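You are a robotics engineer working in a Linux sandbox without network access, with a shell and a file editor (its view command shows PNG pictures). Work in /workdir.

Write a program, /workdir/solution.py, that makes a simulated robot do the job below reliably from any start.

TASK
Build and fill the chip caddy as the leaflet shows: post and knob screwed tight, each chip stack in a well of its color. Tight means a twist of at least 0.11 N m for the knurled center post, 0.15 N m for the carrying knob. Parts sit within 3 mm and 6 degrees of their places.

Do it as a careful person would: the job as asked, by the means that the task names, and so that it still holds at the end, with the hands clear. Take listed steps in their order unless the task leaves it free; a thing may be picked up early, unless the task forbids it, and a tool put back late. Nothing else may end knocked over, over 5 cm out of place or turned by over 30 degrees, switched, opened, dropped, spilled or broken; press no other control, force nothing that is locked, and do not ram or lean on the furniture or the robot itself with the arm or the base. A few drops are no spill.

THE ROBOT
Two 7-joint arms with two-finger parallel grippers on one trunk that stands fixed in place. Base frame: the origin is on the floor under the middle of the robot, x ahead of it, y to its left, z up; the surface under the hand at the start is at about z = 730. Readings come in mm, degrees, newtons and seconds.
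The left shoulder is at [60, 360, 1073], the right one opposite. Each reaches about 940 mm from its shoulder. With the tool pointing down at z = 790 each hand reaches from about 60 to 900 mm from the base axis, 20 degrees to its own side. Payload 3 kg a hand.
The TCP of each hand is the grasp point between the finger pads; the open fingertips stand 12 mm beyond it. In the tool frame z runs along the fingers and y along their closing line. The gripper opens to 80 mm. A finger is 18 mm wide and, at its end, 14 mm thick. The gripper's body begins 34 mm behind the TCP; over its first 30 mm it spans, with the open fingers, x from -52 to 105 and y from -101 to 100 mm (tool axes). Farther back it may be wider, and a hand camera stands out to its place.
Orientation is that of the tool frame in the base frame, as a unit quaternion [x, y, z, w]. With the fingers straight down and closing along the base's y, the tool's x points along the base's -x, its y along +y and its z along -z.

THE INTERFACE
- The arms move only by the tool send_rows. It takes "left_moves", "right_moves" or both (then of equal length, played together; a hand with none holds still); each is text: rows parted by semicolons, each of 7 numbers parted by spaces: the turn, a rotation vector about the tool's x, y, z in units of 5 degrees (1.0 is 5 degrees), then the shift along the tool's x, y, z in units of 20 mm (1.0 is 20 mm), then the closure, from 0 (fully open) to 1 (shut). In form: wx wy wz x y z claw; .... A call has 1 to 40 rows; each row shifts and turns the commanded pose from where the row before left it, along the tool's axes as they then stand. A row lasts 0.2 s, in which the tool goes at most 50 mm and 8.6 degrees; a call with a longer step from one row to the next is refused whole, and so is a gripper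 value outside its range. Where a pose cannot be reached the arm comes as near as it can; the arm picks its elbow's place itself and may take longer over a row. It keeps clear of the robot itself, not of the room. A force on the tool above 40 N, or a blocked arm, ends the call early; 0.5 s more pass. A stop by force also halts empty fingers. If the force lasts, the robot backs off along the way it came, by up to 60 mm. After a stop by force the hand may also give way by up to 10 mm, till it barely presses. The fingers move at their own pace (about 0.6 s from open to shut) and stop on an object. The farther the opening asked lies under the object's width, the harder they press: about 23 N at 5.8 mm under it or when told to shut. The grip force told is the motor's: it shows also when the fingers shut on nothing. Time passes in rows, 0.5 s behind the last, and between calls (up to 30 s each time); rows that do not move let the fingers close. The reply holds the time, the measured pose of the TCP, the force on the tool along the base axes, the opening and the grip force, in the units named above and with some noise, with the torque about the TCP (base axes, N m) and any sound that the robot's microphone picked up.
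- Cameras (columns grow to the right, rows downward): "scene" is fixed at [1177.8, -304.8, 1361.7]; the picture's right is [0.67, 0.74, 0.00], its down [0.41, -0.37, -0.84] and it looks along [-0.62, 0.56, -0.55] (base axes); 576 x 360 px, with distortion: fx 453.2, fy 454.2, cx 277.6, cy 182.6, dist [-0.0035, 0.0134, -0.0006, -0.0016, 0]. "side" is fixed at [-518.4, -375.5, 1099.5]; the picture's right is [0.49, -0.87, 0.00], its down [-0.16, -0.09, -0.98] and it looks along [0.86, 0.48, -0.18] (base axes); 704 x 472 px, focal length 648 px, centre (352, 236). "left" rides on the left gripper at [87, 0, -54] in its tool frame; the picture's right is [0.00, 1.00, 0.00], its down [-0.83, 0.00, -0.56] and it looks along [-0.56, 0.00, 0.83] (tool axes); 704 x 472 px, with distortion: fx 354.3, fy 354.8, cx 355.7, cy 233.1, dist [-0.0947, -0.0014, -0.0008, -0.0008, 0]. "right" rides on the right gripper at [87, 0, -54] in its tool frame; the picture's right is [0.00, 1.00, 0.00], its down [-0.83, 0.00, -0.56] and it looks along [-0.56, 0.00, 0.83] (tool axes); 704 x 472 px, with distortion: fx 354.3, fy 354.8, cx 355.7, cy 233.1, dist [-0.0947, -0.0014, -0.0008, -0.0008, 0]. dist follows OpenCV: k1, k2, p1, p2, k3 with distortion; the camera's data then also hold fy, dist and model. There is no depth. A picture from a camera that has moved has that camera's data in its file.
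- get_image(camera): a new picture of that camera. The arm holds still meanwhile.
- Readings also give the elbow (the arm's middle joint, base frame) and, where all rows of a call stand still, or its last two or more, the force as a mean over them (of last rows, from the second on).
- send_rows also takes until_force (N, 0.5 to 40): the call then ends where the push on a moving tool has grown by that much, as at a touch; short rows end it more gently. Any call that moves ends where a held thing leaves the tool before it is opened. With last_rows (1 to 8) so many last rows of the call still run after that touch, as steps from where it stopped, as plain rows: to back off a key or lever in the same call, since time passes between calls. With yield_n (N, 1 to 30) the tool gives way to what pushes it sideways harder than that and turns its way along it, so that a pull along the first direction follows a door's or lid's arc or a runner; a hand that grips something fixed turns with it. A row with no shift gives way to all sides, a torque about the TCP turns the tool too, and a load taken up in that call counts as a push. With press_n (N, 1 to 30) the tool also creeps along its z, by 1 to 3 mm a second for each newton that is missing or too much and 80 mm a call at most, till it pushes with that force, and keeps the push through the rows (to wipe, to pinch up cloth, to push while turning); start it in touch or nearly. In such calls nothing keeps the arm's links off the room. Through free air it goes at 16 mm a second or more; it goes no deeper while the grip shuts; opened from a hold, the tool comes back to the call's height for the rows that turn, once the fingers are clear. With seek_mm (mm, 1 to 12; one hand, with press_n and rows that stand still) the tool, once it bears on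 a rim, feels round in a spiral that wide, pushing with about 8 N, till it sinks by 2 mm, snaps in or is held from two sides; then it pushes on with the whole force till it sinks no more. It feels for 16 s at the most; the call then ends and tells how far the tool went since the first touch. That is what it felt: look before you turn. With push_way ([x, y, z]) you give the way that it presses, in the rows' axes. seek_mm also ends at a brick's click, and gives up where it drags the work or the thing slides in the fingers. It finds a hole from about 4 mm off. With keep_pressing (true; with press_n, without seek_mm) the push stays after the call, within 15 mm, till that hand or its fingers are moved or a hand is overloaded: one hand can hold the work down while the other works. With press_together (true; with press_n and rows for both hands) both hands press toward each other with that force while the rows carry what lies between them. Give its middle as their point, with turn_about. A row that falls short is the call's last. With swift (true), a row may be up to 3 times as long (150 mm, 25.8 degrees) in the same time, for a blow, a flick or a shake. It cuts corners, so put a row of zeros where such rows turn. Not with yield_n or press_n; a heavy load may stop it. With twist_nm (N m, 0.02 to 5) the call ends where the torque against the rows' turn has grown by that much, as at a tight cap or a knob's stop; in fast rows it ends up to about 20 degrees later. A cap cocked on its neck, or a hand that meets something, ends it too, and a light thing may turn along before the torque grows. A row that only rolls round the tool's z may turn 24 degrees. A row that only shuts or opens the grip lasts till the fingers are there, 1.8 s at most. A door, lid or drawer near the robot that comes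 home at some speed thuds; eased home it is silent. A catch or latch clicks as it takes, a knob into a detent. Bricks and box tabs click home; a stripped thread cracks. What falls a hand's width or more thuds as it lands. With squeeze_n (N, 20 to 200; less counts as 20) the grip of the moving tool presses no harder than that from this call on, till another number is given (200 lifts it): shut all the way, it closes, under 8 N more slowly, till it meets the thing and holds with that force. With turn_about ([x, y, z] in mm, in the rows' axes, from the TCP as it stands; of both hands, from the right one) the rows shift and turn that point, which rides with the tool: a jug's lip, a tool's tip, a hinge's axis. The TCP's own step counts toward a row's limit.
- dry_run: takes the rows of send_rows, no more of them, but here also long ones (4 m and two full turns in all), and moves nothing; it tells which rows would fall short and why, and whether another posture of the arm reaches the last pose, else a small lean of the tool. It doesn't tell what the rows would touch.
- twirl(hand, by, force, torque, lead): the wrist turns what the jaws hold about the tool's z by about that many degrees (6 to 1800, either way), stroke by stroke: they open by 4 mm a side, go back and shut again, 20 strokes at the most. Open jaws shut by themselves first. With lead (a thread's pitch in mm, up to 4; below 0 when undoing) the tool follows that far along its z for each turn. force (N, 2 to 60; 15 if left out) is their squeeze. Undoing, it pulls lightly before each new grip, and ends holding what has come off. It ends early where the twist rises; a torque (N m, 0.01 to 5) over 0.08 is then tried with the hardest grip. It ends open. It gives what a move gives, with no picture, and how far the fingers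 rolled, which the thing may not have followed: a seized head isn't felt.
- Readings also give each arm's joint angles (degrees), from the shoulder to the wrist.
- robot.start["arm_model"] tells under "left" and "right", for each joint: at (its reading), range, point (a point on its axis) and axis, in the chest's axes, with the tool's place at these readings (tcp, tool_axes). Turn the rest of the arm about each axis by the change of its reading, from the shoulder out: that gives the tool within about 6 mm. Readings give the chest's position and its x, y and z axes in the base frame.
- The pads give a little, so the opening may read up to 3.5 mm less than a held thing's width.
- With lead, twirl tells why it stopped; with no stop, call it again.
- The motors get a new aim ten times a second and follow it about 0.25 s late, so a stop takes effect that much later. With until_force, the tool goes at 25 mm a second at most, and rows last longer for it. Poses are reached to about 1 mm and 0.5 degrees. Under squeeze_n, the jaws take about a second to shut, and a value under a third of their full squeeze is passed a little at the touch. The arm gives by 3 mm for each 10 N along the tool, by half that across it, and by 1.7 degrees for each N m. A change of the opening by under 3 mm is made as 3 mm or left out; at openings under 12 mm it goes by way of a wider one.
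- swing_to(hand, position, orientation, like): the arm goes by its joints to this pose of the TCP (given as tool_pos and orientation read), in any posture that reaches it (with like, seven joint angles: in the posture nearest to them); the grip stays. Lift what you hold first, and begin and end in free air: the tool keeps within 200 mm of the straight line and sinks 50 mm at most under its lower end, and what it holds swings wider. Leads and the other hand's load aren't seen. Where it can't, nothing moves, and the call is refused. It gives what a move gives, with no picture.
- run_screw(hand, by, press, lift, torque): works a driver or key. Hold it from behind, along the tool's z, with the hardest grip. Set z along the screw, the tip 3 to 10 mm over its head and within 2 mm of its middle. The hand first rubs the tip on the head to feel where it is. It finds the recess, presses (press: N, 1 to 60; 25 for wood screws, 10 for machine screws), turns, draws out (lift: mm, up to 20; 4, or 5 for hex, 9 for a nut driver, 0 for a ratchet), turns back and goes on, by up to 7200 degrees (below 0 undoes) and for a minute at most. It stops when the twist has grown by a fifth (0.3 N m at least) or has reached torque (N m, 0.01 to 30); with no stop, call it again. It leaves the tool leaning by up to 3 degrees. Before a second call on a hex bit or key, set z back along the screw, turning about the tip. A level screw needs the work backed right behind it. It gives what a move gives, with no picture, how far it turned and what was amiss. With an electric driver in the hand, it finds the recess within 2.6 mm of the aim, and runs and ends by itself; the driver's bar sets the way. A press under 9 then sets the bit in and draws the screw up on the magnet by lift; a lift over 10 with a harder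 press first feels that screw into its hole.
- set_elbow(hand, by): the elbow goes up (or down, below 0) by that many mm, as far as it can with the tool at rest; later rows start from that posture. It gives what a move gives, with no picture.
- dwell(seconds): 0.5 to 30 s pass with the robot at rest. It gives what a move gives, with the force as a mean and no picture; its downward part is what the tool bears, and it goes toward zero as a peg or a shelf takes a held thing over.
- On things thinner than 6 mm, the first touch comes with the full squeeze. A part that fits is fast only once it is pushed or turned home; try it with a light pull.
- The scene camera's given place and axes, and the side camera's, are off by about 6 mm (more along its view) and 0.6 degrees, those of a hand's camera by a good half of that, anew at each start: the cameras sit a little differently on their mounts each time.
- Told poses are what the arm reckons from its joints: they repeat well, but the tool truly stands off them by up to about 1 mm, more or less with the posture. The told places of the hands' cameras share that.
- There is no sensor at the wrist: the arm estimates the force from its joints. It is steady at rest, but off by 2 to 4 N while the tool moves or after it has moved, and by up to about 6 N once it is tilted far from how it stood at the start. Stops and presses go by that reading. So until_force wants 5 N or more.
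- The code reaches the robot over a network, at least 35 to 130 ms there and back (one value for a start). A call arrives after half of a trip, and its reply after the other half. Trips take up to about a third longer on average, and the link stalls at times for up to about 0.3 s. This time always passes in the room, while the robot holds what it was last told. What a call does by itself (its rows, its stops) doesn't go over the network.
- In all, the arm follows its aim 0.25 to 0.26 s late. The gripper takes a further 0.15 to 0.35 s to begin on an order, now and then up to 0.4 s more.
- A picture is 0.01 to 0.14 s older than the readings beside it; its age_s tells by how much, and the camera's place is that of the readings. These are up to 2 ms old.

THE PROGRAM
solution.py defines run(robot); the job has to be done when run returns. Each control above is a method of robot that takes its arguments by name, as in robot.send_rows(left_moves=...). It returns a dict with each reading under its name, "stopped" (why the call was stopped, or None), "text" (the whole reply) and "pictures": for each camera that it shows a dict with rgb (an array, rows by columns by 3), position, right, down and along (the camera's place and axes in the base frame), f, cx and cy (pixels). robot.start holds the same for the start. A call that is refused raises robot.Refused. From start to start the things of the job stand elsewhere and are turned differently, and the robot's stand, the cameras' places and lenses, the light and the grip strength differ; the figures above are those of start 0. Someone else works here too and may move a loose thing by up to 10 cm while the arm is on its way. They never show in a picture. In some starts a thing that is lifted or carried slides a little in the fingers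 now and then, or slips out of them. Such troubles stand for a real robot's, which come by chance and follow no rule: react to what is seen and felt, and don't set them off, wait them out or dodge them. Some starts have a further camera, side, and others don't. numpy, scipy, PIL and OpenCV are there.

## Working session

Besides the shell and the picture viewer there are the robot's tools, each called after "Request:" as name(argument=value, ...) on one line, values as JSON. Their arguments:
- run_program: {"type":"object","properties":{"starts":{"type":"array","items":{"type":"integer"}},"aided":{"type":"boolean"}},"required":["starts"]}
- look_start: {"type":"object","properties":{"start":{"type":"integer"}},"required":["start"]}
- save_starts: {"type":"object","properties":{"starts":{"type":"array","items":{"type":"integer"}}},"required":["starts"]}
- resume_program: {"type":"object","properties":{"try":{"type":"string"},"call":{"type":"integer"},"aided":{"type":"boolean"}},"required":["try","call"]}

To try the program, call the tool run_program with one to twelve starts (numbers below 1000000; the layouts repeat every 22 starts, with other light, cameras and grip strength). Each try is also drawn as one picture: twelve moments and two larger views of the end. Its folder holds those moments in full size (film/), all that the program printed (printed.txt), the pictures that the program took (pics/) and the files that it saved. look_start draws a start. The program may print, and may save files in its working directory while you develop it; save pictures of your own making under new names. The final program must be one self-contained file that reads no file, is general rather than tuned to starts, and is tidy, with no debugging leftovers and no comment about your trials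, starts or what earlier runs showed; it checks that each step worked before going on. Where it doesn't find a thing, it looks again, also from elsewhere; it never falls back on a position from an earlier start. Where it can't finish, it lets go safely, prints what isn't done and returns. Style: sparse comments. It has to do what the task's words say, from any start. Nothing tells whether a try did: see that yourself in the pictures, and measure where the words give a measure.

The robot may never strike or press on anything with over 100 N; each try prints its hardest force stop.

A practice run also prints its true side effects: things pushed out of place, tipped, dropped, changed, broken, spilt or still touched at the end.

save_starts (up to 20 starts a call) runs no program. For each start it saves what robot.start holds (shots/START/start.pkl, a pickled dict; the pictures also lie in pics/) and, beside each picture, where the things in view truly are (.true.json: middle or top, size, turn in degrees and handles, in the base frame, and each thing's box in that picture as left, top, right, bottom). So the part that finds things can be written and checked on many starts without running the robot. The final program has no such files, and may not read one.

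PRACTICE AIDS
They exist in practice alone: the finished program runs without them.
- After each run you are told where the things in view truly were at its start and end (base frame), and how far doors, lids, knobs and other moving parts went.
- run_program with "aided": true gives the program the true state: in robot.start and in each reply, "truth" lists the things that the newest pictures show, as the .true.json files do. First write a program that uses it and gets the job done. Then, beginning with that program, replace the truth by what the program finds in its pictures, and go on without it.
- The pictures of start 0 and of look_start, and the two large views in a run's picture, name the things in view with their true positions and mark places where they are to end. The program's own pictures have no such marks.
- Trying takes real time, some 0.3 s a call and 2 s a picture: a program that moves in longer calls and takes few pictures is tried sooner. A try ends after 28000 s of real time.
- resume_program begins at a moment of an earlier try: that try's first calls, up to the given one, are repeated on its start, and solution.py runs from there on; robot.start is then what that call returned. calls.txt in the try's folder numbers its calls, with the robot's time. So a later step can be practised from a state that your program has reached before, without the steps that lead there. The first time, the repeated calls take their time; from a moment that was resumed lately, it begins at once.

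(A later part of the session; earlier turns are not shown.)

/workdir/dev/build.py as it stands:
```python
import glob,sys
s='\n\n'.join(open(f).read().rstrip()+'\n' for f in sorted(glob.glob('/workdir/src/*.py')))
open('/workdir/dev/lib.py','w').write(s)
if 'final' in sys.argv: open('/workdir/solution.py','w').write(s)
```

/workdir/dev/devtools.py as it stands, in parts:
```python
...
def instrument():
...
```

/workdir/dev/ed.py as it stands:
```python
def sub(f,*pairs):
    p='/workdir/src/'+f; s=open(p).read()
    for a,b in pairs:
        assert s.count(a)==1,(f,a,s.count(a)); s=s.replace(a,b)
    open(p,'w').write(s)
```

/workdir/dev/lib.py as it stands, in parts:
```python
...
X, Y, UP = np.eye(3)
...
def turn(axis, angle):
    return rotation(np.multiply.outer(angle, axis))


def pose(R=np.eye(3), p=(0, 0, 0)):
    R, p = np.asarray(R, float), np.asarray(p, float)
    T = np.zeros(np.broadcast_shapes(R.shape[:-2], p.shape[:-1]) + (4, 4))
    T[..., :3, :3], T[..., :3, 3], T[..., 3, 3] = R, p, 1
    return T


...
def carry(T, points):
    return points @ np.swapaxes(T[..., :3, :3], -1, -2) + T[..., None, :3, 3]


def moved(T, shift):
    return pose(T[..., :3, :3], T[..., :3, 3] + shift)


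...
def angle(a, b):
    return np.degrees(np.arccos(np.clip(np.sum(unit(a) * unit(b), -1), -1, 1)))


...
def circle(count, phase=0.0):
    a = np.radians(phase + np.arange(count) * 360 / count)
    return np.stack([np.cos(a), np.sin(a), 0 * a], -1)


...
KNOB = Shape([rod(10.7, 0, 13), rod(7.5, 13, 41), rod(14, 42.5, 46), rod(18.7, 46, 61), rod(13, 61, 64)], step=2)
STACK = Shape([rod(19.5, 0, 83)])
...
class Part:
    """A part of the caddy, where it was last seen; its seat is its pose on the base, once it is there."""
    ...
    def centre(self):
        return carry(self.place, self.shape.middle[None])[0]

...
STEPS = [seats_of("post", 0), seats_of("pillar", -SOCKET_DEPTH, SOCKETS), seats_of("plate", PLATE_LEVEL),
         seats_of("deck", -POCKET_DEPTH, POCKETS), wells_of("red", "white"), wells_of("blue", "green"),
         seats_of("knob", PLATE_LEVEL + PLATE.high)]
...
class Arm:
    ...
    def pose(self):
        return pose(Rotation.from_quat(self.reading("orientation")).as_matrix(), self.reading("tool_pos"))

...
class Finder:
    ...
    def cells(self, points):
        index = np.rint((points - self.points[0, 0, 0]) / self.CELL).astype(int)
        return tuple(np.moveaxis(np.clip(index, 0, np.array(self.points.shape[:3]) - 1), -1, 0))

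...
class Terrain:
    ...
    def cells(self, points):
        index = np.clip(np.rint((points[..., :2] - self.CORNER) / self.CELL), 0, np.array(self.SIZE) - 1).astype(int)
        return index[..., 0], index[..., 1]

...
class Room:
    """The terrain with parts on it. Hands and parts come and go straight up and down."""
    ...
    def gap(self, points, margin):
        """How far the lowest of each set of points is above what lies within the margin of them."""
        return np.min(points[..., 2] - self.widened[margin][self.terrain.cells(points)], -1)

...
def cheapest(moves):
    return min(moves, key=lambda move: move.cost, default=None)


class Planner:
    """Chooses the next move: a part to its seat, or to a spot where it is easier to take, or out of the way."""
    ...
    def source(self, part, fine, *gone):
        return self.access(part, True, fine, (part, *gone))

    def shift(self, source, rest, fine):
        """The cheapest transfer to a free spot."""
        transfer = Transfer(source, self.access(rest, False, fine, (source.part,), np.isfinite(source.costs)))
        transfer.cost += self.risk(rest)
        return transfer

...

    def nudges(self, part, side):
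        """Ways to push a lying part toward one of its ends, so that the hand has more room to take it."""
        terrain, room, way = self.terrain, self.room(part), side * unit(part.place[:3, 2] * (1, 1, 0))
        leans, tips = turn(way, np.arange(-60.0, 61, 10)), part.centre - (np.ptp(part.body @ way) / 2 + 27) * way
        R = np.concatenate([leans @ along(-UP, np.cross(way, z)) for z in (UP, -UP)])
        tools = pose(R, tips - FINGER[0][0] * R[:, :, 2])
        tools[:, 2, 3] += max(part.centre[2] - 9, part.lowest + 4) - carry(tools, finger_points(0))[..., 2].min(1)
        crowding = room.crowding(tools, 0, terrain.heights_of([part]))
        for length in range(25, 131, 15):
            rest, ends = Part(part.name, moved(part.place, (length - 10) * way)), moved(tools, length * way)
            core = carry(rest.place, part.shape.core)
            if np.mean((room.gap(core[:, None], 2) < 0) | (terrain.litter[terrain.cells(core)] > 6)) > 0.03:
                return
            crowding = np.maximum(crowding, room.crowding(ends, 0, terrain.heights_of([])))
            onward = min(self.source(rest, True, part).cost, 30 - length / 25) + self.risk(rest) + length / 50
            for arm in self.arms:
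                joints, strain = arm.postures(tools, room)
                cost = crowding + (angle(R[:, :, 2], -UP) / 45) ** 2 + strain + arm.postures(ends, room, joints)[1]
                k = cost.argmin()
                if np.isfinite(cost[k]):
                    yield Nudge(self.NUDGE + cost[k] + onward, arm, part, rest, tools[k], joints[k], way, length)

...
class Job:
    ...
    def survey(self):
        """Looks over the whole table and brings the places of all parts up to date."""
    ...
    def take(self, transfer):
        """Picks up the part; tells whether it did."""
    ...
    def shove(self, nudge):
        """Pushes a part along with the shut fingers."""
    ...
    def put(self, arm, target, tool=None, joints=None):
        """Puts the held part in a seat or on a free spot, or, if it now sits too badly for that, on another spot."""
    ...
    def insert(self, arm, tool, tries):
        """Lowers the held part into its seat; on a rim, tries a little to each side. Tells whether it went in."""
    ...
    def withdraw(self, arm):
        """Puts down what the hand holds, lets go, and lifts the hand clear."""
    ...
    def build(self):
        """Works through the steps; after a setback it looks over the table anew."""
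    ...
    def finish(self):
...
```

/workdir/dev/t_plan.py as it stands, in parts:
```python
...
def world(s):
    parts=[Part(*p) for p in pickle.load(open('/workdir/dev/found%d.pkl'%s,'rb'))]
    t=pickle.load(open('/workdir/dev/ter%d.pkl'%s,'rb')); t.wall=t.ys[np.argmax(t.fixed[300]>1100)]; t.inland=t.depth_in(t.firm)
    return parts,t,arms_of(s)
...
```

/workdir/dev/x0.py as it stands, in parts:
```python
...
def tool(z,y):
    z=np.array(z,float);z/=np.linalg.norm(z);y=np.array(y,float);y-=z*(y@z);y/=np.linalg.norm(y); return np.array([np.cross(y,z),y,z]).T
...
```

```bash
cd /workdir; cat > solution.py <<'F'
import sys; sys.path.insert(0,'/workdir/dev')
import lib, devtools as D
from lib import *
def run(robot):
    D.instrument(); job=Job(robot); job.survey()
    for part in [p for p in job.parts if p.lying and p.shape in (STACK,KNOB)]:
      for k in range(2):
        P=job.planner; old=Room.crowding
        Room.crowding=lambda s,t,o,own: old(s,t,o,own)+(0 if o else 30*(angle(t[:,:3,2],-UP)<29))
        ns=[x for s in(1,-1) for x in P.nudges(part,s) if 70<=x.length<=100]; Room.crowding=old
        n=cheapest(ns)
        if n is None: break
        D.log('NUDGE',part.name,n.cost,n.arm.side,n.length,'tilt',angle(n.tool[:3,2],-UP),part.centre,n.target.centre)
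        try: job.shove(n)
        except Trouble as e:
            D.log('TROUBLE',e); return
F
```

```text
(no output)
```

Request:
run_program(starts=[37,29,41])

```text
start 37: the program ran to its end; ended at 126 s after 67 calls; force stops 0; side effects: cc chips2 on the floor; picture: runs/049_start37/film.png
truly, at the start (base frame, mm): caddy base middle [590.0, 199.0, 755.0], turned -1.0 degrees; brass pillar middle [536.0, -65.0, 737.0], turned 16.0 degrees; brass pillar middle [604.0, -5.0, 764.0], turned -3.0 degrees; brass pillar middle [805.0, 2.0, 764.0], turned -102.0 degrees; brass pillar middle [781.0, -43.0, 764.0], turned -94.0 degrees; guide plate middle [369.0, 76.0, 751.0], turned -1.0 degrees; white chip stack middle [847.0, 211.0, 780.0], turned 7.0 degrees; red chip stack middle [755.0, 283.0, 780.0], turned 46.0 degrees; green chip stack middle [690.0, -107.0, 749.0], turned -6.0 degrees; blue chip stack middle [752.0, 139.0, 780.0], turned 140.0 degrees; white chip stack middle [750.0, 67.0, 780.0], turned -173.0 degrees; red chip stack middle [825.0, 137.0, 780.0], turned -126.0 degrees; green chip stack middle [753.0, 211.0, 780.0], turned -79.0 degrees; blue chip stack middle [857.0, 382.0, 749.0], turned 3.0 degrees; purple card deck middle [317.0, 270.0, 783.0], turned -1.0 degrees; purple card deck middle [279.0, 385.0, 739.0], turned -169.0 degrees
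truly, at the end (base frame, mm): caddy base middle [590.0, 199.0, 755.0], turned -1.0 degrees; brass pillar middle [536.0, -65.0, 737.0], turned 16.0 degrees; brass pillar middle [604.0, -5.0, 764.0], turned -3.0 degrees; brass pillar middle [805.0, 2.0, 764.0], turned -102.0 degrees; brass pillar middle [781.0, -43.0, 764.0], turned -94.0 degrees; guide plate middle [369.0, 76.0, 751.0], turned -1.0 degrees; white chip stack middle [847.0, 211.0, 780.0], turned 7.0 degrees; red chip stack middle [755.0, 283.0, 780.0], turned 46.0 degrees; green chip stack middle [510.0, -507.0, 20.0], turned -30.0 degrees; blue chip stack middle [752.0, 139.0, 780.0], turned 140.0 degrees; white chip stack middle [750.0, 67.0, 780.0], turned -173.0 degrees; red chip stack middle [825.0, 137.0, 780.0], turned -126.0 degrees; green chip stack middle [753.0, 211.0, 780.0], turned -79.0 degrees; blue chip stack middle [857.0, 382.0, 749.0], turned 3.0 degrees; purple card deck middle [317.0, 270.0, 783.0], turned -1.0 degrees; purple card deck middle [279.0, 385.0, 739.0], turned -169.0 degrees

start 29: the program ran to its end; ended at 131 s after 73 calls; force stops 0; side effects: cc handle on the floor; picture: runs/049_start29/film.png
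truly, at the start (base frame, mm): caddy base middle [588.0, 205.0, 755.0], turned 0.0 degrees; brass pillar middle [560.0, -26.0, 764.0], turned -83.0 degrees; brass pillar middle [609.0, -9.0, 764.0], turned -46.0 degrees; brass pillar middle [522.0, -31.0, 764.0], turned -50.0 degrees; brass pillar middle [553.0, 11.0, 764.0], turned 142.0 degrees; guide plate middle [370.0, 77.0, 751.0], turned 0.0 degrees; white chip stack middle [824.0, 221.0, 780.0], turned 0.0 degrees; red chip stack middle [751.0, 293.0, 780.0], turned 47.0 degrees; green chip stack middle [824.0, 77.0, 780.0], turned 94.0 degrees; blue chip stack middle [751.0, 149.0, 780.0], turned 141.0 degrees; white chip stack middle [751.0, 77.0, 780.0], turned -172.0 degrees; red chip stack middle [824.0, 149.0, 780.0], turned -125.0 degrees; green chip stack middle [751.0, 221.0, 780.0], turned -78.0 degrees; blue chip stack middle [854.0, 292.0, 780.0], turned 22.0 degrees; purple card deck middle [361.0, 224.0, 783.0], turned 148.0 degrees; purple card deck middle [287.0, 312.0, 783.0], turned -174.0 degrees
truly, at the end (base frame, mm): caddy base middle [588.0, 205.0, 755.0], turned 0.0 degrees; brass pillar middle [560.0, -26.0, 764.0], turned -83.0 degrees; brass pillar middle [609.0, -9.0, 764.0], turned -46.0 degrees; brass pillar middle [522.0, -31.0, 764.0], turned -50.0 degrees; brass pillar middle [553.0, 11.0, 764.0], turned 142.0 degrees; guide plate middle [370.0, 77.0, 751.0], turned 0.0 degrees; white chip stack middle [824.0, 221.0, 780.0], turned 0.0 degrees; red chip stack middle [751.0, 293.0, 780.0], turned 47.0 degrees; green chip stack middle [824.0, 77.0, 780.0], turned 94.0 degrees; blue chip stack middle [751.0, 149.0, 780.0], turned 141.0 degrees; white chip stack middle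 [751.0, 77.0, 780.0], turned -172.0 degrees; red chip stack middle [824.0, 149.0, 780.0], turned -125.0 degrees; green chip stack middle [751.0, 221.0, 780.0], turned -78.0 degrees; blue chip stack middle [854.0, 292.0, 780.0], turned 22.0 degrees; purple card deck middle [361.0, 224.0, 783.0], turned 148.0 degrees; purple card deck middle [287.0, 312.0, 783.0], turned -174.0 degrees

start 41: the program ran to its end; ended at 117 s after 67 calls; force stops 0; side effects: cc chips3 on the floor; picture: runs/049_start41/film.png
truly, at the start (base frame, mm): caddy base middle [588.0, 205.0, 755.0], turned 0.0 degrees; brass pillar middle [553.0, -21.0, 764.0], turned -104.0 degrees; brass pillar middle [606.0, 37.0, 764.0], turned 24.0 degrees; brass pillar middle [835.0, 196.0, 764.0], turned -92.0 degrees; brass pillar middle [699.0, -67.0, 737.0], turned -13.0 degrees; guide plate middle [370.0, 77.0, 751.0], turned 0.0 degrees; white chip stack middle [842.0, 251.0, 780.0], turned 124.0 degrees; red chip stack middle [767.0, 309.0, 780.0], turned 6.0 degrees; green chip stack middle [839.0, 87.0, 780.0], turned -174.0 degrees; blue chip stack middle [635.0, -102.0, 749.0], turned 8.0 degrees; white chip stack middle [751.0, 77.0, 780.0], turned -172.0 degrees; red chip stack middle [824.0, 149.0, 780.0], turned -125.0 degrees; green chip stack middle [751.0, 221.0, 780.0], turned -78.0 degrees; blue chip stack middle [836.0, 321.0, 780.0], turned -100.0 degrees; purple card deck middle [319.0, 348.0, 745.0], turned -66.0 degrees; purple card deck middle [288.0, 221.0, 783.0], turned 152.0 degrees
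truly, at the end (base frame, mm): caddy base middle [588.0, 205.0, 755.0], turned 0.0 degrees; brass pillar middle [553.0, -21.0, 764.0], turned -104.0 degrees; brass pillar middle [606.0, 37.0, 764.0], turned 24.0 degrees; brass pillar middle [835.0, 196.0, 764.0], turned -92.0 degrees; brass pillar middle [699.0, -67.0, 737.0], turned -13.0 degrees; guide plate middle [370.0, 77.0, 751.0], turned 0.0 degrees; white chip stack middle [842.0, 251.0, 780.0], turned 124.0 degrees; red chip stack middle [767.0, 309.0, 780.0], turned 6.0 degrees; green chip stack middle [839.0, 87.0, 780.0], turned -174.0 degrees; blue chip stack middle [665.0, -250.0, 20.0], turned 30.0 degrees; white chip stack middle [751.0, 77.0, 780.0], turned -172.0 degrees; red chip stack middle [824.0, 149.0, 780.0], turned -125.0 degrees; green chip stack middle [751.0, 221.0, 780.0], turned -78.0 degrees; blue chip stack middle [836.0, 321.0, 780.0], turned -100.0 degrees; purple card deck middle [319.0, 348.0, 745.0], turned -66.0 degrees; purple card deck middle [288.0, 221.0, 783.0], turned 152.0 degrees
```

```bash
cd /workdir; for s in 37 29 41; do echo == $s; sed -n '/SURVEY/,$p' runs/049_start$s/log.txt | grep -v "^ [0-9]" ; done; sed -n '/NUDGE/,$p' runs/049_start37/log.txt | head -24| cut -c1-220
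```

```text
== 37
SURVEY 50 missing [] seated 1
NUDGE green stack 30.796438792256975 right 70 tilt 29.999999999999993 [ 690.8 -107.   749.9] [ 685.3 -166.8  749.9]
   there green stack True q0.78 col0.72 c=[ 690.6 -106.9  749.9] tilt90.0 moved=[-0.2  0.1 -0. ] 0.2deg err=
   there green stack False q0.14 col0.02 c=[ 685.3 -166.8  749.9] tilt90.0 moved=[0. 0. 0.] 0.0deg err=
   there green stack False q0.12 col0.00 c=[ 685.3 -166.8  749.9] tilt90.0 moved=[0. 0. 0.] 0.0deg err=
TROUBLE the green stack did not stay where it was put
== 29
SURVEY 50 missing [] seated 1
NUDGE knob 27.527451564656474 right 70 tilt 29.999999999999993 [764.9 -17.9 755.4] [810.3 -57.2 755.4]
   there knob True q0.80 col0.79 c=[765.5 -16.9 755.3] tilt79.7 moved=[ 0.6  1.  -0.1] 1.6deg err=
   there knob False q0.04 col0.03 c=[810.3 -57.2 755.4] tilt79.5 moved=[0. 0. 0.] 0.0deg err=
   there knob False q0.06 col0.01 c=[810.3 -57.2 755.4] tilt79.5 moved=[0. 0. 0.] 0.0deg err=
TROUBLE the knob did not stay where it was put
== 41
SURVEY 50 missing [] seated 1
NUDGE blue stack 30.99933773085241 right 70 tilt 29.999999999999993 [ 635.4 -101.9  750.4] [ 644.  -161.3  750.4]
   there blue stack True q0.82 col0.71 c=[ 635.2 -101.6  750.4] tilt90.0 moved=[-0.2  0.3  0. ] 1.1deg err=
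   there blue stack False q0.09 col0.00 c=[ 644.  -161.3  750.4] tilt90.0 moved=[0. 0. 0.] 0.0deg err=
   there blue stack False q0.06 col0.00 c=[ 644.  -161.3  750.4] tilt90.0 moved=[0. 0. 0.] 0.0deg err=
TROUBLE the blue stack did not stay where it was put
NUDGE green stack 30.796438792256975 right 70 tilt 29.999999999999993 [ 690.8 -107.   749.9] [ 685.3 -166.8  749.9]
 51 r swing n0  t96 p=[690.7 -37.8 855.5] e=[ 311 -287 1268] q=[ 11  39  18 102 -66  27 -95] F=[0.6, -1.5, 3.1] w=80.0/0.1   (23s)
 52 r send_ n2  t97 p=[691.6 -38.7 825.7] e=[ 321 -280 1252] q=[ 12  43  16 101 -70  25 -92] F=[2.1, -0.9, 5.8] w=80.0/0.1   (2s)
 53 r pic
   there green stack True q0.78 col0.72 c=[ 690.6 -106.9  749.9] tilt90.0 moved=[-0.2  0.1 -0. ] 0.2deg err=
 54 r send_ n1  t99 p=[690.8 -38.  825.7] F=[3.3, 0.5, 3.6] w=0.0/15.4   (2s)
 55 r send_ n20 {'until_force': 6} t104 p=[692.  -37.2 754.7] F=[1.0, -1.4, 4.3] w=0.0/15.7   (5s)
 56 r send_ n20 {'until_force': 6} t108 p=[ 684.8 -108.3  755.2] F=[2.9, -0.2, 3.7] w=0.0/14.9  ['heard: thud'] (5s)
 57 r send_ n1  t109 p=[ 685.5 -103.4  755.2] F=[3.3, -0.7, 2.0] w=0.0/14.7   (1s)
 58 r send_ n5  t111 p=[ 685.4 -104.   824.9] e=[ 312 -302 1272] q=[  9  38  11 108 -73  19 -91] F=[2.9, -1.4, 2.3] w=0.0/15.9   (2s)
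 59 r send_ n1  t112 p=[ 685.5 -104.1  825. ] F=[3.0, -1.0, 2.1] w=80.0/0.0   (2s)
 60 r pic
   there green stack False q0.14 col0.02 c=[ 685.3 -166.8  749.9] tilt90.0 moved=[0. 0. 0.] 0.0deg err=
 61 r send_ n2  t114 p=[ 685.1 -103.9  855.7] e=[ 300 -308 1289] q=[  8  34  14 110 -68  20 -95] F=[3.1, 0.5, 1.3] w=80.0/0.2   (1s)
 62 r swing n0  t116 p=[ 685.7 -166.6  874.5] e=[ 299 -328 1293] q=[  2  34  17 103 -13  46 -65] F=[0.6, -0.7, 1.5] w=80.0/0.0   (3s)
 63 r pic
 64 r swing n0  t119 p=[ 685.1 -167.   874.8] e=[ 311 -372 1281] q=[ -13   38   34  102  -27   48 -176] F=[1.3, 0.6, 0.6] w=80.0/0.1   (3s)
 65 r pic
 66 r swing n0  t125 p=[ 685.2 -166.5  875. ] e=[ 281 -270 1296] q=[ 25  32  -9 103   6  45  43] F=[-0.4, -1.5, 1.2] w=80.0/0.1   (6s)
 67 r pic
   there green stack False q0.12 col0.00 c=[ 685.3 -166.8  749.9] tilt90.0 moved=[0. 0. 0.] 0.0deg err=
TROUBLE the green stack did not stay where it was put
```

View /workdir/runs/049_start29/film.png

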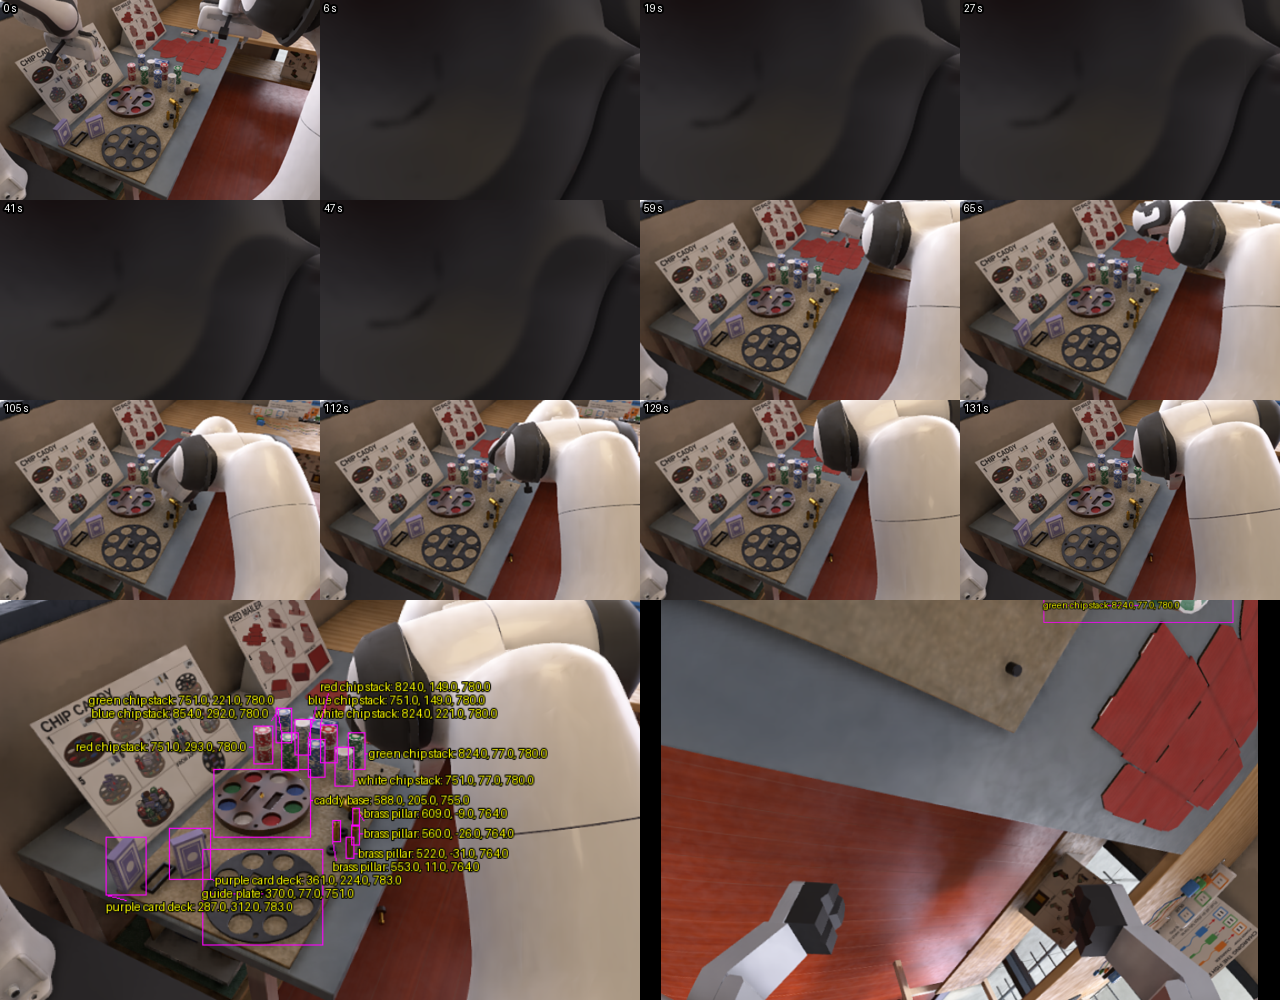

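```bash
cd /workdir; sed -n '/NUDGE/,$p' runs/049_start29/log.txt | head -16| cut -c1-220; cd dev; cat > /tmp/q4.py <<'EOF'
import sys; sys.path.insert(0,'/workdir/dev')
from t_plan import *
parts,ter,arms=world(29)
for p in [(765,-18),(810,-57),(685,-166),(690,-107),(523,49),(450,170),(590,60)]: print(p,ter.inland[ter.cells(np.array([*p,0.]))], ter.room[ter.cells(np.array([*p,0.]))],ter.level[ter.cells(np.array([*p,0.]))])
on=ter.level>ter.level.min()+1; i,j=np.nonzero(on); print(ter.xs[i.min()],ter.xs[i.max()],ter.ys[j.min()],ter.ys[j.max()])
i,j=np.nonzero(ter.inland>0); print(ter.xs[i.min()],ter.xs[i.max()],ter.ys[j.min()],ter.ys[j.max()])
EOF
python3 /tmp/q4.py
```

```text
NUDGE knob 27.527451564656474 right 70 tilt 29.999999999999993 [764.9 -17.9 755.4] [810.3 -57.2 755.4]
 51 r swing n0  t98 p=[715.4  17.7 855.4] e=[ 294 -209 1244] q=[ 34  44  -2  95  40  16 -53] F=[-0.9, -0.9, 1.4] w=80.0/0.0   (25s)
 52 r send_ n2  t99 p=[715.1  16.5 831. ] e=[ 303 -208 1230] q=[ 32  47   0  94  41  14 -55] F=[-0.2, -1.6, -1.1] w=80.0/0.0   (2s)
 53 r pic
   there knob True q0.80 col0.79 c=[765.5 -16.9 755.3] tilt79.7 moved=[ 0.6  1.  -0.1] 1.6deg err=
 54 r send_ n1  t100 p=[716.8  19.7 830.9] F=[-0.3, 0.1, -1.3] w=0.0/16.9   (2s)
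 55 r send_ n20 {'until_force': 6} t105 p=[716.4  19.3 760.3] F=[0.9, -0.8, -2.3] w=0.0/16.8   (4s)
 56 r send_ n20 {'until_force': 6} t110 p=[769.4 -25.9 760.8] F=[-0.5, -0.1, -0.7] w=0.0/16.6  ['heard: thud'] (9s)
 57 r send_ n1  t110 p=[765.4 -22.6 760.9] F=[0.9, -2.1, -1.3] w=0.0/16.7   (1s)
 58 r send_ n5  t112 p=[765.8 -23.  830. ] e=[ 323 -223 1209] q=[ 28  51  -2  87  38  18 -54] F=[1.3, -0.3, -2.0] w=0.0/16.3   (2s)
 59 r send_ n1  t114 p=[766.2 -22.9 831.1] F=[0.0, 0.8, -0.7] w=80.0/0.1   (2s)
 60 r pic
   there knob False q0.04 col0.03 c=[810.3 -57.2 755.4] tilt79.5 moved=[0. 0. 0.] 0.0deg err=
 61 r send_ n1  t115 p=[765.3 -23.  854.1] F=[0.2, -0.2, -1.3] w=80.0/0.1   (1s)
 62 r swing n0  t116 p=[761.6 -77.  868.9] e=[ 294 -212 1247] q=[ 37  44 -16  96  26  18 -56] F=[0.1, -0.3, 0.8] w=80.0/0.0   (1s)
 63 r pic
(765, -18) 94.0 14.0 739.4663
(810, -57) 56.0 16.393799 730.4663
(685, -166) 0.0 0.0 730.4663
(690, -107) 4.0 4.0 730.4663
(523, 49) 160.0 32.787598 739.4663
(450, 170) 184.7876 74.30078 739.4663
(590, 60) 172.0 46.75659 739.4663
258.0 856.0 -34.0 322.0
126.0 1238.0 -552.0 522.0
```

```bash
cd /workdir/dev; export OMP_NUM_THREADS=1; python3 - <<'EOF'
from ed import sub
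sub('65_moves.py',('''            core = carry(rest.place, part.shape.core)
            if np.mean((room.gap(core[:, None], 2) < 0) | (terrain.litter[terrain.cells(core)] > 6)) > 0.03:
                return
''','''            if not self.is_safe(rest, room):
                return
'''),
('''    def nudges(self, part, side):
''','''    def is_safe(self, rest, room):
        """Whether a part that is pushed here meets nothing, and stays well away from any edge it could roll off."""
        terrain, core = self.terrain, carry(rest.place, rest.shape.core)
        around = terrain.cells(rest.centre + (rest.shape.size + 12) * circle(24))
        met = (room.gap(core[:, None], 2) < 0) | (terrain.litter[terrain.cells(core)] > 6)
        return met.mean() < 0.03 and np.ptp(terrain.level[around]) < 1 and terrain.inland[around].min() > 60

    def nudges(self, part, side):
'''))
EOF
cd ..; python3 dev/build.py; cat > solution.py <<'F'
import sys; sys.path.insert(0,'/workdir/dev')
import lib, devtools as D
from lib import *
def lay(job,name,rng):
    base=job.base; T=base.place; ter=job.terrain
    for _ in range(150):
        part=[p for p in job.parts if p.name==name]; part=part[rng.integers(len(part))]
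        d=rng.uniform(131,138); az=rng.uniform(255,290)
        p=Part(part.name,pose(turn(UP,az+rng.uniform(-8,8)+180*rng.integers(2))@turn(X,80 if name=='knob' else 90)))
        spot=T[:3,3]+d*np.array([np.cos(np.radians(az)),np.sin(np.radians(az)),0]); spot[2]=ter.level[ter.cells(spot)]
        p.place=moved(p.place,spot-(*p.centre[:2],p.lowest))
        if np.hypot(*(p.body-T[:3,3])[:,:2].T).min()<111 or ter.room[ter.cells(p.body)].min()<2: continue
        P=job.planner; t=P.shift(P.source(part,True),p,True)
        if np.isfinite(t.cost) and t.cost<35:
            if job.take(t):
                t.arm.load and job.put(t.arm,t.target,t.put,t.put_joints)
                if part.lying: return True
    D.log('NO SPOT',name)
def run(robot):
    D.instrument(); D.MAXSET[0]=5; job=Job(robot); job.survey(); rng=np.random.default_rng(1); Planner.securing=lambda s:None
    name='knob' if job.base.centre[1]>250 else 'blue stack'
    D.STOP=lambda s,step: step is STEPS[2]
    try: job.build()
    except D.Stop: pass
    try: lay(job,name,rng)
    except Trouble as e:
        D.log('TROUBLE',e); [job.withdraw(a) for a in job.arms]; job.survey()
    D.STOP=lambda s,step: False
    sh=Job.shove
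    def shove(s,n):
        D.log('NUDGE',n.part.name,n.cost,n.arm.side,n.length,'tilt',angle(n.tool[:3,2],-UP),n.part.centre,n.target.centre); sh(s,n)
    Job.shove=shove
    try: job.finish()
    except D.Stop: pass
F
cd dev; timeout 400 python3 t_nudge.py | grep -v "d1[0-9]* az[0-9]*: mv(c[0-9]*) DONE"
```

```text
32 knob d136 az213: mv(c20) mv(c3) DONE 7s
32 knob d162 az239: mv(c4) mv(c4) DONE 9s
32 knob d154 az291: sec(c15) mv(c4) DONE 2s
26 blue stack d136 az264: mv(c22) mv(c10) DONE 19s
27 deck d155 az216: mv(c23) mv(c8) mv(c1) DONE 12s
26 blue stack d129 az180: mv(c25) mv(c6) DONE 11s
27 deck d144 az198: mv(c21) mv(c7) DONE 6s
38 knob d158 az179: mv(c36) mv(c7) mv(c2) DONE 15s
27 deck d156 az202: mv(c22) mv(c8) mv(c1) DONE 12s
38 knob d153 az241: mv(c3) mv(c3) DONE 10s
40 green stack d137 az191: mv(c33) sec(c10) mv(c1) DONE 12s
38 knob d148 az229: mv(c22) mv(c4) mv(c3) DONE 16smultiprocessing.pool.RemoteTraceback: 
"""
Traceback (most recent call last):
  File "/workdir/dev/t_nudge.py", line 18, in one
    if not x: x=P.next_move([p],seats); kind='mv'
                ~~~~~~~~~~~^^^^^^^^^^^
  File "/workdir/dev/lib.py", line 1582, in next_move
    return self.next_move(parts, seats)
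           ~~~~~~~~~~~~~~^^^^^^^^^^^^^^
  File "/workdir/dev/lib.py", line 1586, in next_move
    raise Trouble(f"there is no way to bring the {parts[0].name} to its place")
lib.Trouble: there is no way to bring the knob to its place
"""

The above exception was the direct cause of the following exception:

Traceback (most recent call last):
  File "/workdir/dev/t_nudge.py", line 27, in <module>
    for r in Pool(2).imap(one,[(32,'knob',6),(26,'blue stack',5),(27,'deck',3),(38,'knob',6),(40,'green stack',5),(30,'red stack',4)]): pass
             ~~~~~~~~~~~~^^^^^^^^^^^^^^^^^^^^^^^^^^^^^^^^^^^^^^^^^^^^^^^^^^^^^^^^^^^^^^^^^^^^^^^^^^^^^^^^^^^^^^^^^^^^^^^^^^^^^^^^^^^^^
lib.Trouble: there is no way to bring the knob to its place
```

Request:
run_program(starts=[38,31])

```text
start 38: the program ran to its end; ended at 1219 s after 704 calls; force stops 0; side effects: none; picture: runs/050_start38/film.png
truly, at the start (base frame, mm): caddy base middle [588.0, 305.0, 755.0], turned 0.0 degrees; brass pillar middle [533.0, 131.0, 764.0], turned -163.0 degrees; brass pillar middle [750.0, 108.0, 764.0], turned -162.0 degrees; brass pillar middle [747.0, 38.0, 737.0], turned -180.0 degrees; brass pillar middle [540.0, 75.0, 764.0], turned -110.0 degrees; guide plate middle [370.0, 177.0, 751.0], turned 0.0 degrees; white chip stack middle [824.0, 321.0, 780.0], turned 0.0 degrees; red chip stack middle [751.0, 393.0, 780.0], turned 47.0 degrees; green chip stack middle [824.0, 177.0, 780.0], turned 94.0 degrees; blue chip stack middle [751.0, 249.0, 780.0], turned 141.0 degrees; white chip stack middle [751.0, 177.0, 780.0], turned -172.0 degrees; red chip stack middle [824.0, 249.0, 780.0], turned -125.0 degrees; green chip stack middle [751.0, 321.0, 780.0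], turned -78.0 degrees; blue chip stack middle [847.0, 385.0, 780.0], turned -52.0 degrees; purple card deck middle [347.0, 402.0, 783.0], turned 178.0 degrees; purple card deck middle [411.0, 370.0, 783.0], turned 0.0 degrees
truly, at the end (base frame, mm): caddy base middle [590.0, 304.0, 755.0], turned 3.0 degrees; brass pillar middle [631.0, 218.0, 778.0], turned -148.0 degrees; brass pillar middle [550.0, 390.0, 778.0], turned -87.0 degrees; brass pillar middle [505.0, 263.0, 778.0], turned -52.0 degrees; brass pillar middle [676.0, 345.0, 778.0], turned -79.0 degrees; guide plate middle [591.0, 304.0, 808.0], turned 3.0 degrees; white chip stack middle [514.0, 300.0, 792.0], turned 75.0 degrees; red chip stack middle [643.0, 363.0, 792.0], turned 122.0 degrees; green chip stack middle [586.0, 382.0, 792.0], turned 34.0 degrees; blue chip stack middle [533.0, 356.0, 792.0], turned -84.0 degrees; white chip stack middle [668.0, 309.0, 792.0], turned -142.0 degrees; red chip stack middle [538.0, 247.0, 792.0], turned -80.0 degrees; green chip stack middle [595.0, 226.0, 792.0], turned -138.0 degrees; blue chip stack middle [649.0, 251.0, 792.0], turned 38.0 degrees; purple card deck middle [592.0, 275.0, 795.0], turned -177.0 degrees; purple card deck middle [589.0, 334.0, 795.0], turned -177.0 degrees
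The post is tight at 0.20 N m.
The knob is tight at 0.27 N m.

start 31: the program ran to its end; ended at 1283 s after 697 calls; force stops 0; side effects: none; picture: runs/050_start31/film.png
truly, at the start (base frame, mm): caddy base middle [588.0, 255.0, 755.0], turned 0.0 degrees; brass pillar middle [615.0, -11.0, 737.0], turned 179.0 degrees; brass pillar middle [564.0, 90.0, 764.0], turned 93.0 degrees; brass pillar middle [721.0, 21.0, 764.0], turned -150.0 degrees; brass pillar middle [677.0, 85.0, 764.0], turned -19.0 degrees; guide plate middle [370.0, 127.0, 751.0], turned 0.0 degrees; white chip stack middle [824.0, 271.0, 780.0], turned 0.0 degrees; red chip stack middle [751.0, 343.0, 780.0], turned 47.0 degrees; green chip stack middle [824.0, 127.0, 780.0], turned 94.0 degrees; blue chip stack middle [751.0, 199.0, 780.0], turned 141.0 degrees; white chip stack middle [751.0, 127.0, 780.0], turned -172.0 degrees; red chip stack middle [824.0, 199.0, 780.0], turned -125.0 degrees; green chip stack middle [751.0, 271.0, 780.0], turned -78.0 degrees; blue chip stack middle [918.0, 365.0, 749.0], turned -92.0 degrees; purple card deck middle [313.0, 320.0, 783.0], turned 0.0 degrees; purple card deck middle [411.0, 320.0, 783.0], turned 0.0 degrees
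truly, at the end (base frame, mm): caddy base middle [588.0, 253.0, 755.0], turned 3.0 degrees; brass pillar middle [503.0, 213.0, 778.0], turned -23.0 degrees; brass pillar middle [629.0, 167.0, 778.0], turned 109.0 degrees; brass pillar middle [674.0, 293.0, 778.0], turned 165.0 degrees; brass pillar middle [548.0, 339.0, 778.0], turned 56.0 degrees; guide plate middle [589.0, 253.0, 808.0], turned -177.0 degrees; white chip stack middle [510.0, 249.0, 792.0], turned -135.0 degrees; red chip stack middle [536.0, 195.0, 792.0], turned -28.0 degrees; green chip stack middle [593.0, 175.0, 792.0], turned -131.0 degrees; blue chip stack middle [532.0, 306.0, 792.0], turned -129.0 degrees; white chip stack middle [667.0, 257.0, 792.0], turned -172.0 degrees; red chip stack middle [641.0, 310.0, 792.0], turned -80.0 degrees; green chip stack middle [585.0, 331.0, 792.0], turned 12.0 degrees; blue chip stack middle [647.0, 200.0, 792.0], turned -135.0 degrees; purple card deck middle [590.0, 223.0, 795.0], turned 3.0 degrees; purple card deck middle [587.0, 282.0, 795.0], turned -177.0 degrees
Setback: the post did not stay where it was put.
The post is tight at 0.25 N m.
The knob is tight at 0.31 N m.
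```

```bash
cd /workdir; for s in 38 31; do echo == $s; grep -E "TAKE|NUDGE|TROUBLE|SURVEY|NO SPOT" runs/050_start$s/log.txt | cut -c1-150 ; grep -A22 NUDGE runs/050_start$s/log.txt | grep -v "^ [0-9]" | cut -c1-160; done
```

```text
== 38
SURVEY 50 missing [] seated 1
TAKE post [628.1  59.1 742.1] tilt90 left cost13.5 lean115 h12 tilts 25/25 -> spot [416.   24.  742.2]
TAKE post [416.3  23.7 742.2] tilt90 left cost5.7 lean-52 h58 tilts 38/52 -> seat [587.7 303.7 794. ]
TAKE pillar [532.8 130.4 765. ] tilt0 left cost0.7 lean0 h34 tilts 0/0 -> seat [630.2 217.8 778.7]
TAKE pillar [539.5  74.2 764.9] tilt0 left cost1.1 lean0 h34 tilts 0/0 -> seat [674.5 344.  778.4]
TAKE pillar [749.8 107.  765. ] tilt0 left cost1.9 lean15 h34 tilts 15/15 -> seat [547.8 388.6 778.6]
TAKE pillar [746.4  37.7 737.2] tilt90 right cost9.8 lean64 h34 tilts 26/64 -> seat [503.2 262.2 778.4]
TAKE knob [612.4 115.3 757.7] tilt88 left cost21.5 lean-76 h54 tilts 12/15 -> spot [589.9 170.2 755.5]
TAKE knob [612.4 112.8 755.9] tilt82 left cost22.0 lean-70 h54 tilts 12/18 -> spot [600.2 169.9 755.5]
TAKE plate [369.7 176.  751.4] tilt0 left cost3.5 lean0 h16 tilts 0/0 -> seat [590.4 303.4 808.8]
TAKE deck [411.2 369.  783.9] tilt0 left cost3.7 lean0 h75 tilts 0/0 -> seat [587.5 333.2 795.5]
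TAKE deck [346.8 401.  783.9] tilt0 right cost6.4 lean-0 h80 tilts 30/30 -> seat [590.8 274.3 796. ]
TAKE red stack [750.8 391.8 781. ] tilt0 left cost1.4 lean0 h70 tilts 0/0 -> seat [641.6 361.5 793.3]
TAKE white stack [750.9 175.9 781. ] tilt0 left cost1.2 lean0 h70 tilts 0/0 -> seat [667.5 307.8 792.5]
TAKE red stack [823.9 247.7 781. ] tilt0 left cost1.6 lean0 h70 tilts 0/0 -> seat [536.9 245.6 792.5]
TAKE white stack [823.7 319.6 781. ] tilt0 left cost2.0 lean15 h76 tilts 15/15 -> seat [511.1 299.3 792.4]
TAKE green stack [750.8 319.9 781. ] tilt0 left cost1.1 lean0 h70 tilts 0/0 -> seat [593.3 226.  792.9]
TAKE green stack [824.1 175.8 781. ] tilt0 left cost1.9 lean-15 h70 tilts 15/15 -> seat [585.3 381.4 792.5]
TAKE blue stack [751.  247.9 781. ] tilt0 left cost2.3 lean0 h76 tilts 0/0 -> seat [531.4 355.4 792.8]
TAKE blue stack [847.  383.6 781. ] tilt0 left cost3.0 lean0 h70 tilts 0/0 -> seat [647.3 251.5 792.8]
NUDGE knob 22.908310093550387 left 100 tilt 39.99999999999999 [601.1 168.2 753.7] [690.9 161.5 753.7]
TAKE knob [687.3 162.4 756. ] tilt79 left cost5.5 lean60 h54 tilts 19/60 -> seat [589.9 303.4 851.8]
NUDGE knob 22.908310093550387 left 100 tilt 39.99999999999999 [601.1 168.2 753.7] [690.9 161.5 753.7]
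   there knob True q0.70 col0.77 c=[601.4 168.1 753.5] tilt76.8 moved=[ 0.3 -0.1 -0.1] 0.5deg err=
   there knob True q0.73 col0.74 c=[687.3 162.4 756. ] tilt79.1 moved=[-3.6  0.9  2.3] 2.6deg err=
CHECKPOINT 569 clock 2085
TAKE knob [687.3 162.4 756. ] tilt79 left cost5.5 lean60 h54 tilts 19/60 -> seat [589.9 303.4 851.8]
   there knob True q0.87 col0.65 c=[686.3 162.7 755.6] tilt80.4 moved=[-0.9  0.2 -0.4] 1.3deg err=
== 31
SURVEY 50 missing [] seated 1
TAKE post [609.8  53.1 751.5] tilt90 left cost14.3 lean115 h12 tilts 26/25 -> spot [620.  108.  751.5]
TROUBLE the post did not stay where it was put [('advance', 2009), ('put', 1927), ('confirm', 1962)]
SURVEY 124 missing [] seated 1
TAKE post [610.  107.3 751.5] tilt90 left cost9.5 lean76 h58 tilts 14/76 -> seat [588.3 254.8 794.2]
TAKE pillar [564.   90.  765.3] tilt0 left cost1.5 lean0 h37 tilts 0/0 -> seat [628.2 167.3 778.8]
TAKE pillar [721.   21.3 765.3] tilt0 left cost2.1 lean0 h34 tilts 0/0 -> seat [673.3 294.  778.7]
TAKE pillar [676.9  84.9 765.3] tilt0 left cost2.2 lean15 h34 tilts 15/15 -> seat [546.9 338.8 778.7]
TAKE pillar [614.7 -10.3 737.5] tilt90 right cost8.9 lean64 h34 tilts 26/64 -> seat [502.  212.5 778.9]
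TAKE knob [824.1  52.7 771.7] tilt0 right cost22.8 lean76 h54 tilts 76/15 -> spot [597.6 120.4 755.9]
TAKE plate [370.4 126.9 751.8] tilt0 left cost2.9 lean0 h16 tilts 0/0 -> seat [587.7 253.9 808.4]
TAKE deck [411.5 319.7 784.3] tilt0 left cost3.4 lean0 h80 tilts 30/30 -> seat [586.  282.6 796. ]
TAKE deck [313.6 319.6 784.3] tilt0 right cost5.0 lean-0 h68 tilts 30/30 -> seat [589.2 223.5 795.8]
TAKE red stack [751.4 342.9 781.3] tilt0 left cost1.6 lean0 h76 tilts 0/0 -> seat [534.8 195.3 792.8]
TAKE white stack [751.4 126.8 781.3] tilt0 left cost1.6 lean0 h70 tilts 0/0 -> seat [665.2 256.9 793.1]
TAKE white stack [824.4 270.6 781.3] tilt0 left cost2.5 lean0 h70 tilts 0/0 -> seat [509.5 249.2 792.8]
TAKE red stack [824.3 198.7 781.3] tilt0 left cost2.4 lean0 h76 tilts 0/0 -> seat [640.1 311.  793.1]
TAKE green stack [751.4 270.7 781.3] tilt0 left cost1.4 lean0 h76 tilts 0/0 -> seat [584.1 331.1 793.1]
TAKE green stack [824.5 126.8 781.3] tilt0 left cost2.8 lean15 h64 tilts 15/15 -> seat [592.3 175.6 792.7]
TAKE blue stack [751.2 198.9 781.3] tilt0 left cost2.6 lean0 h70 tilts 0/0 -> seat [530.6 305.1 792.5]
TAKE blue stack [918.7 364.8 750.3] tilt90 left cost6.4 lean64 h70 tilts 26/64 -> spot [440.  120.  781.3]
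TAKE blue stack [440.8 120.8 784.3] tilt1 left cost2.6 lean0 h70 tilts 1/0 -> seat [645.4 200.8 792.7]
NUDGE knob 23.963799175177147 left 115 tilt 39.99999999999999 [597.4 121.1 755.9] [702.2 114.3 755.9]
TAKE knob [700.4 114.6 756.8] tilt78 left cost4.9 lean60 h54 tilts 18/60 -> seat [589.  252.7 852.4]
NUDGE knob 23.963799175177147 left 115 tilt 39.99999999999999 [597.4 121.1 755.9] [702.2 114.3 755.9]
   there knob True q0.67 col0.73 c=[599.  120.5 756.6] tilt78.6 moved=[ 1.6 -0.6  0.7] 1.8deg err=
   there knob True q0.71 col0.74 c=[700.4 114.6 756.8] tilt78.2 moved=[-1.7  0.3  0.9] 2.4deg err=
CHECKPOINT 584 clock 2156
TAKE knob [700.4 114.6 756.8] tilt78 left cost4.9 lean60 h54 tilts 18/60 -> seat [589.  252.7 852.4]
   there knob True q0.86 col0.53 c=[699.7 114.6 755.9] tilt80.3 moved=[-0.7  0.1 -1. ] 2.1deg err=
```

```bash
cd /workdir; python3 dev/build.py final; awk 'length>120' solution.py | wc -l; wc -l solution.py; python3 -m pyflakes solution.py 2>&1 | head; python3 -c "import ast;ast.parse(open('solution.py').read())"; md5sum solution.py; cp solution.py /tmp/final_v2.py; rm -rf /tmp/src_v2; cp -r src /tmp/src_v2; sed -n '/def hemming/,/def spots/p;/def securing/,/def next_move/p' solution.py
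```

```text
0
2059 solution.py
python3.13: No module named pyflakes
2aeb5d1994b19baa1ac9006a9c01f30f  solution.py
    def hemming(self, part):
        """How badly, from 0 to 1, the growing caddy will be in the way of the hand that is to take a part."""
        if not part.lying or part.shape in (POST, PILLAR) or np.linalg.norm(part.centre - self.parts[0].centre) > 205:
            return 0
        return ramp(Access(part, self.filled, self.arms, True, grasps_of(part.shape, True), 15).cost, 10, 16)

    def teeters(self, part):
        """Whether this is a knob that lies with its head on the mat's edge."""
        if part.shape is not KNOB or not 60 < part.tilt < 76:
            return False
        head = part.body[KNOB.body[:, 2] > 45]
        return np.ptp(self.terrain.level[self.terrain.cells(head[head[:, 2].argmin()] + 6 * circle(12))]) > 1

    def risk(self, rest):
        """The cost of the chance that a part topples, rolls off the table, or gets hemmed in."""
        terrain = self.terrain
        cost = 3 * ramp(terrain.inland[terrain.cells(rest.centre)], 75, 35) + 8 * self.hemming(rest)
        if rest.shape is DECK or rest.tilt < 45:
            return cost + 1.5 * (rest.shape is PILLAR)
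        way = rest.centre + np.outer(np.arange(-70, 71, 7), unit(np.cross(rest.place[:3, 2], UP)))
        return cost + 1 + 4 * np.any(terrain.inland[terrain.cells(way)] == 0)

    def spots(self, part, spared):
    def securing(self):
        """A transfer to a safer spot for a part that may roll off, or get hemmed in, if it stays where it is."""
        for part in self.parts:
            if part.seat is None and (self.teeters(part) or self.hemming(part) > 0.6):
                transfer = self.aside(self.source(part, True), True)
                if transfer and transfer.cost < self.HARD and self.hemming(transfer.target) < 0.3:
                    return transfer
        return None

    def is_safe(self, rest, room):
        """Whether a part that is pushed here meets nothing, and stays well away from any edge it could roll off."""
        terrain, core = self.terrain, carry(rest.place, rest.shape.core)
        around = terrain.cells(rest.centre + (rest.shape.size + 12) * circle(24))
        met = (room.gap(core[:, None], 2) < 0) | (terrain.litter[terrain.cells(core)] > 6)
        return met.mean() < 0.03 and np.ptp(terrain.level[around]) < 1 and terrain.inland[around].min() > 60

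    def nudges(self, part, side):
        """Ways to push a lying part toward one of its ends, so that the hand has more room to take it."""
        terrain, room, way = self.terrain, self.room(part), side * unit(part.place[:3, 2] * (1, 1, 0))
        leans, tips = turn(way, np.arange(-60.0, 61, 10)), part.centre - (np.ptp(part.body @ way) / 2 + 27) * way
        R = np.concatenate([leans @ along(-UP, np.cross(way, z)) for z in (UP, -UP)])
        tools = pose(R, tips - FINGER[0][0] * R[:, :, 2])
        tools[:, 2, 3] += max(part.centre[2] - 9, part.lowest + 4) - carry(tools, finger_points(0))[..., 2].min(1)
        crowding = room.crowding(tools, 0, terrain.heights_of([part]))
        for length in range(25, 131, 15):
            rest, ends = Part(part.name, moved(part.place, (length - 10) * way)), moved(tools, length * way)
            if not self.is_safe(rest, room):
                return
            crowding = np.maximum(crowding, room.crowding(ends, 0, terrain.heights_of([])))
            onward = min(self.source(rest, True, part).cost, 30 - length / 25) + self.risk(rest) + length / 50
            for arm in self.arms:
                joints, strain = arm.postures(tools, room)
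                cost = crowding + (angle(R[:, :, 2], -UP) / 45) ** 2 + strain + arm.postures(ends, room, joints)[1]
                k = cost.argmin()
                if np.isfinite(cost[k]):
                    yield Nudge(self.NUDGE + cost[k] + onward, arm, part, rest, tools[k], joints[k], way, length)

    def next_move(self, parts, seats):
```

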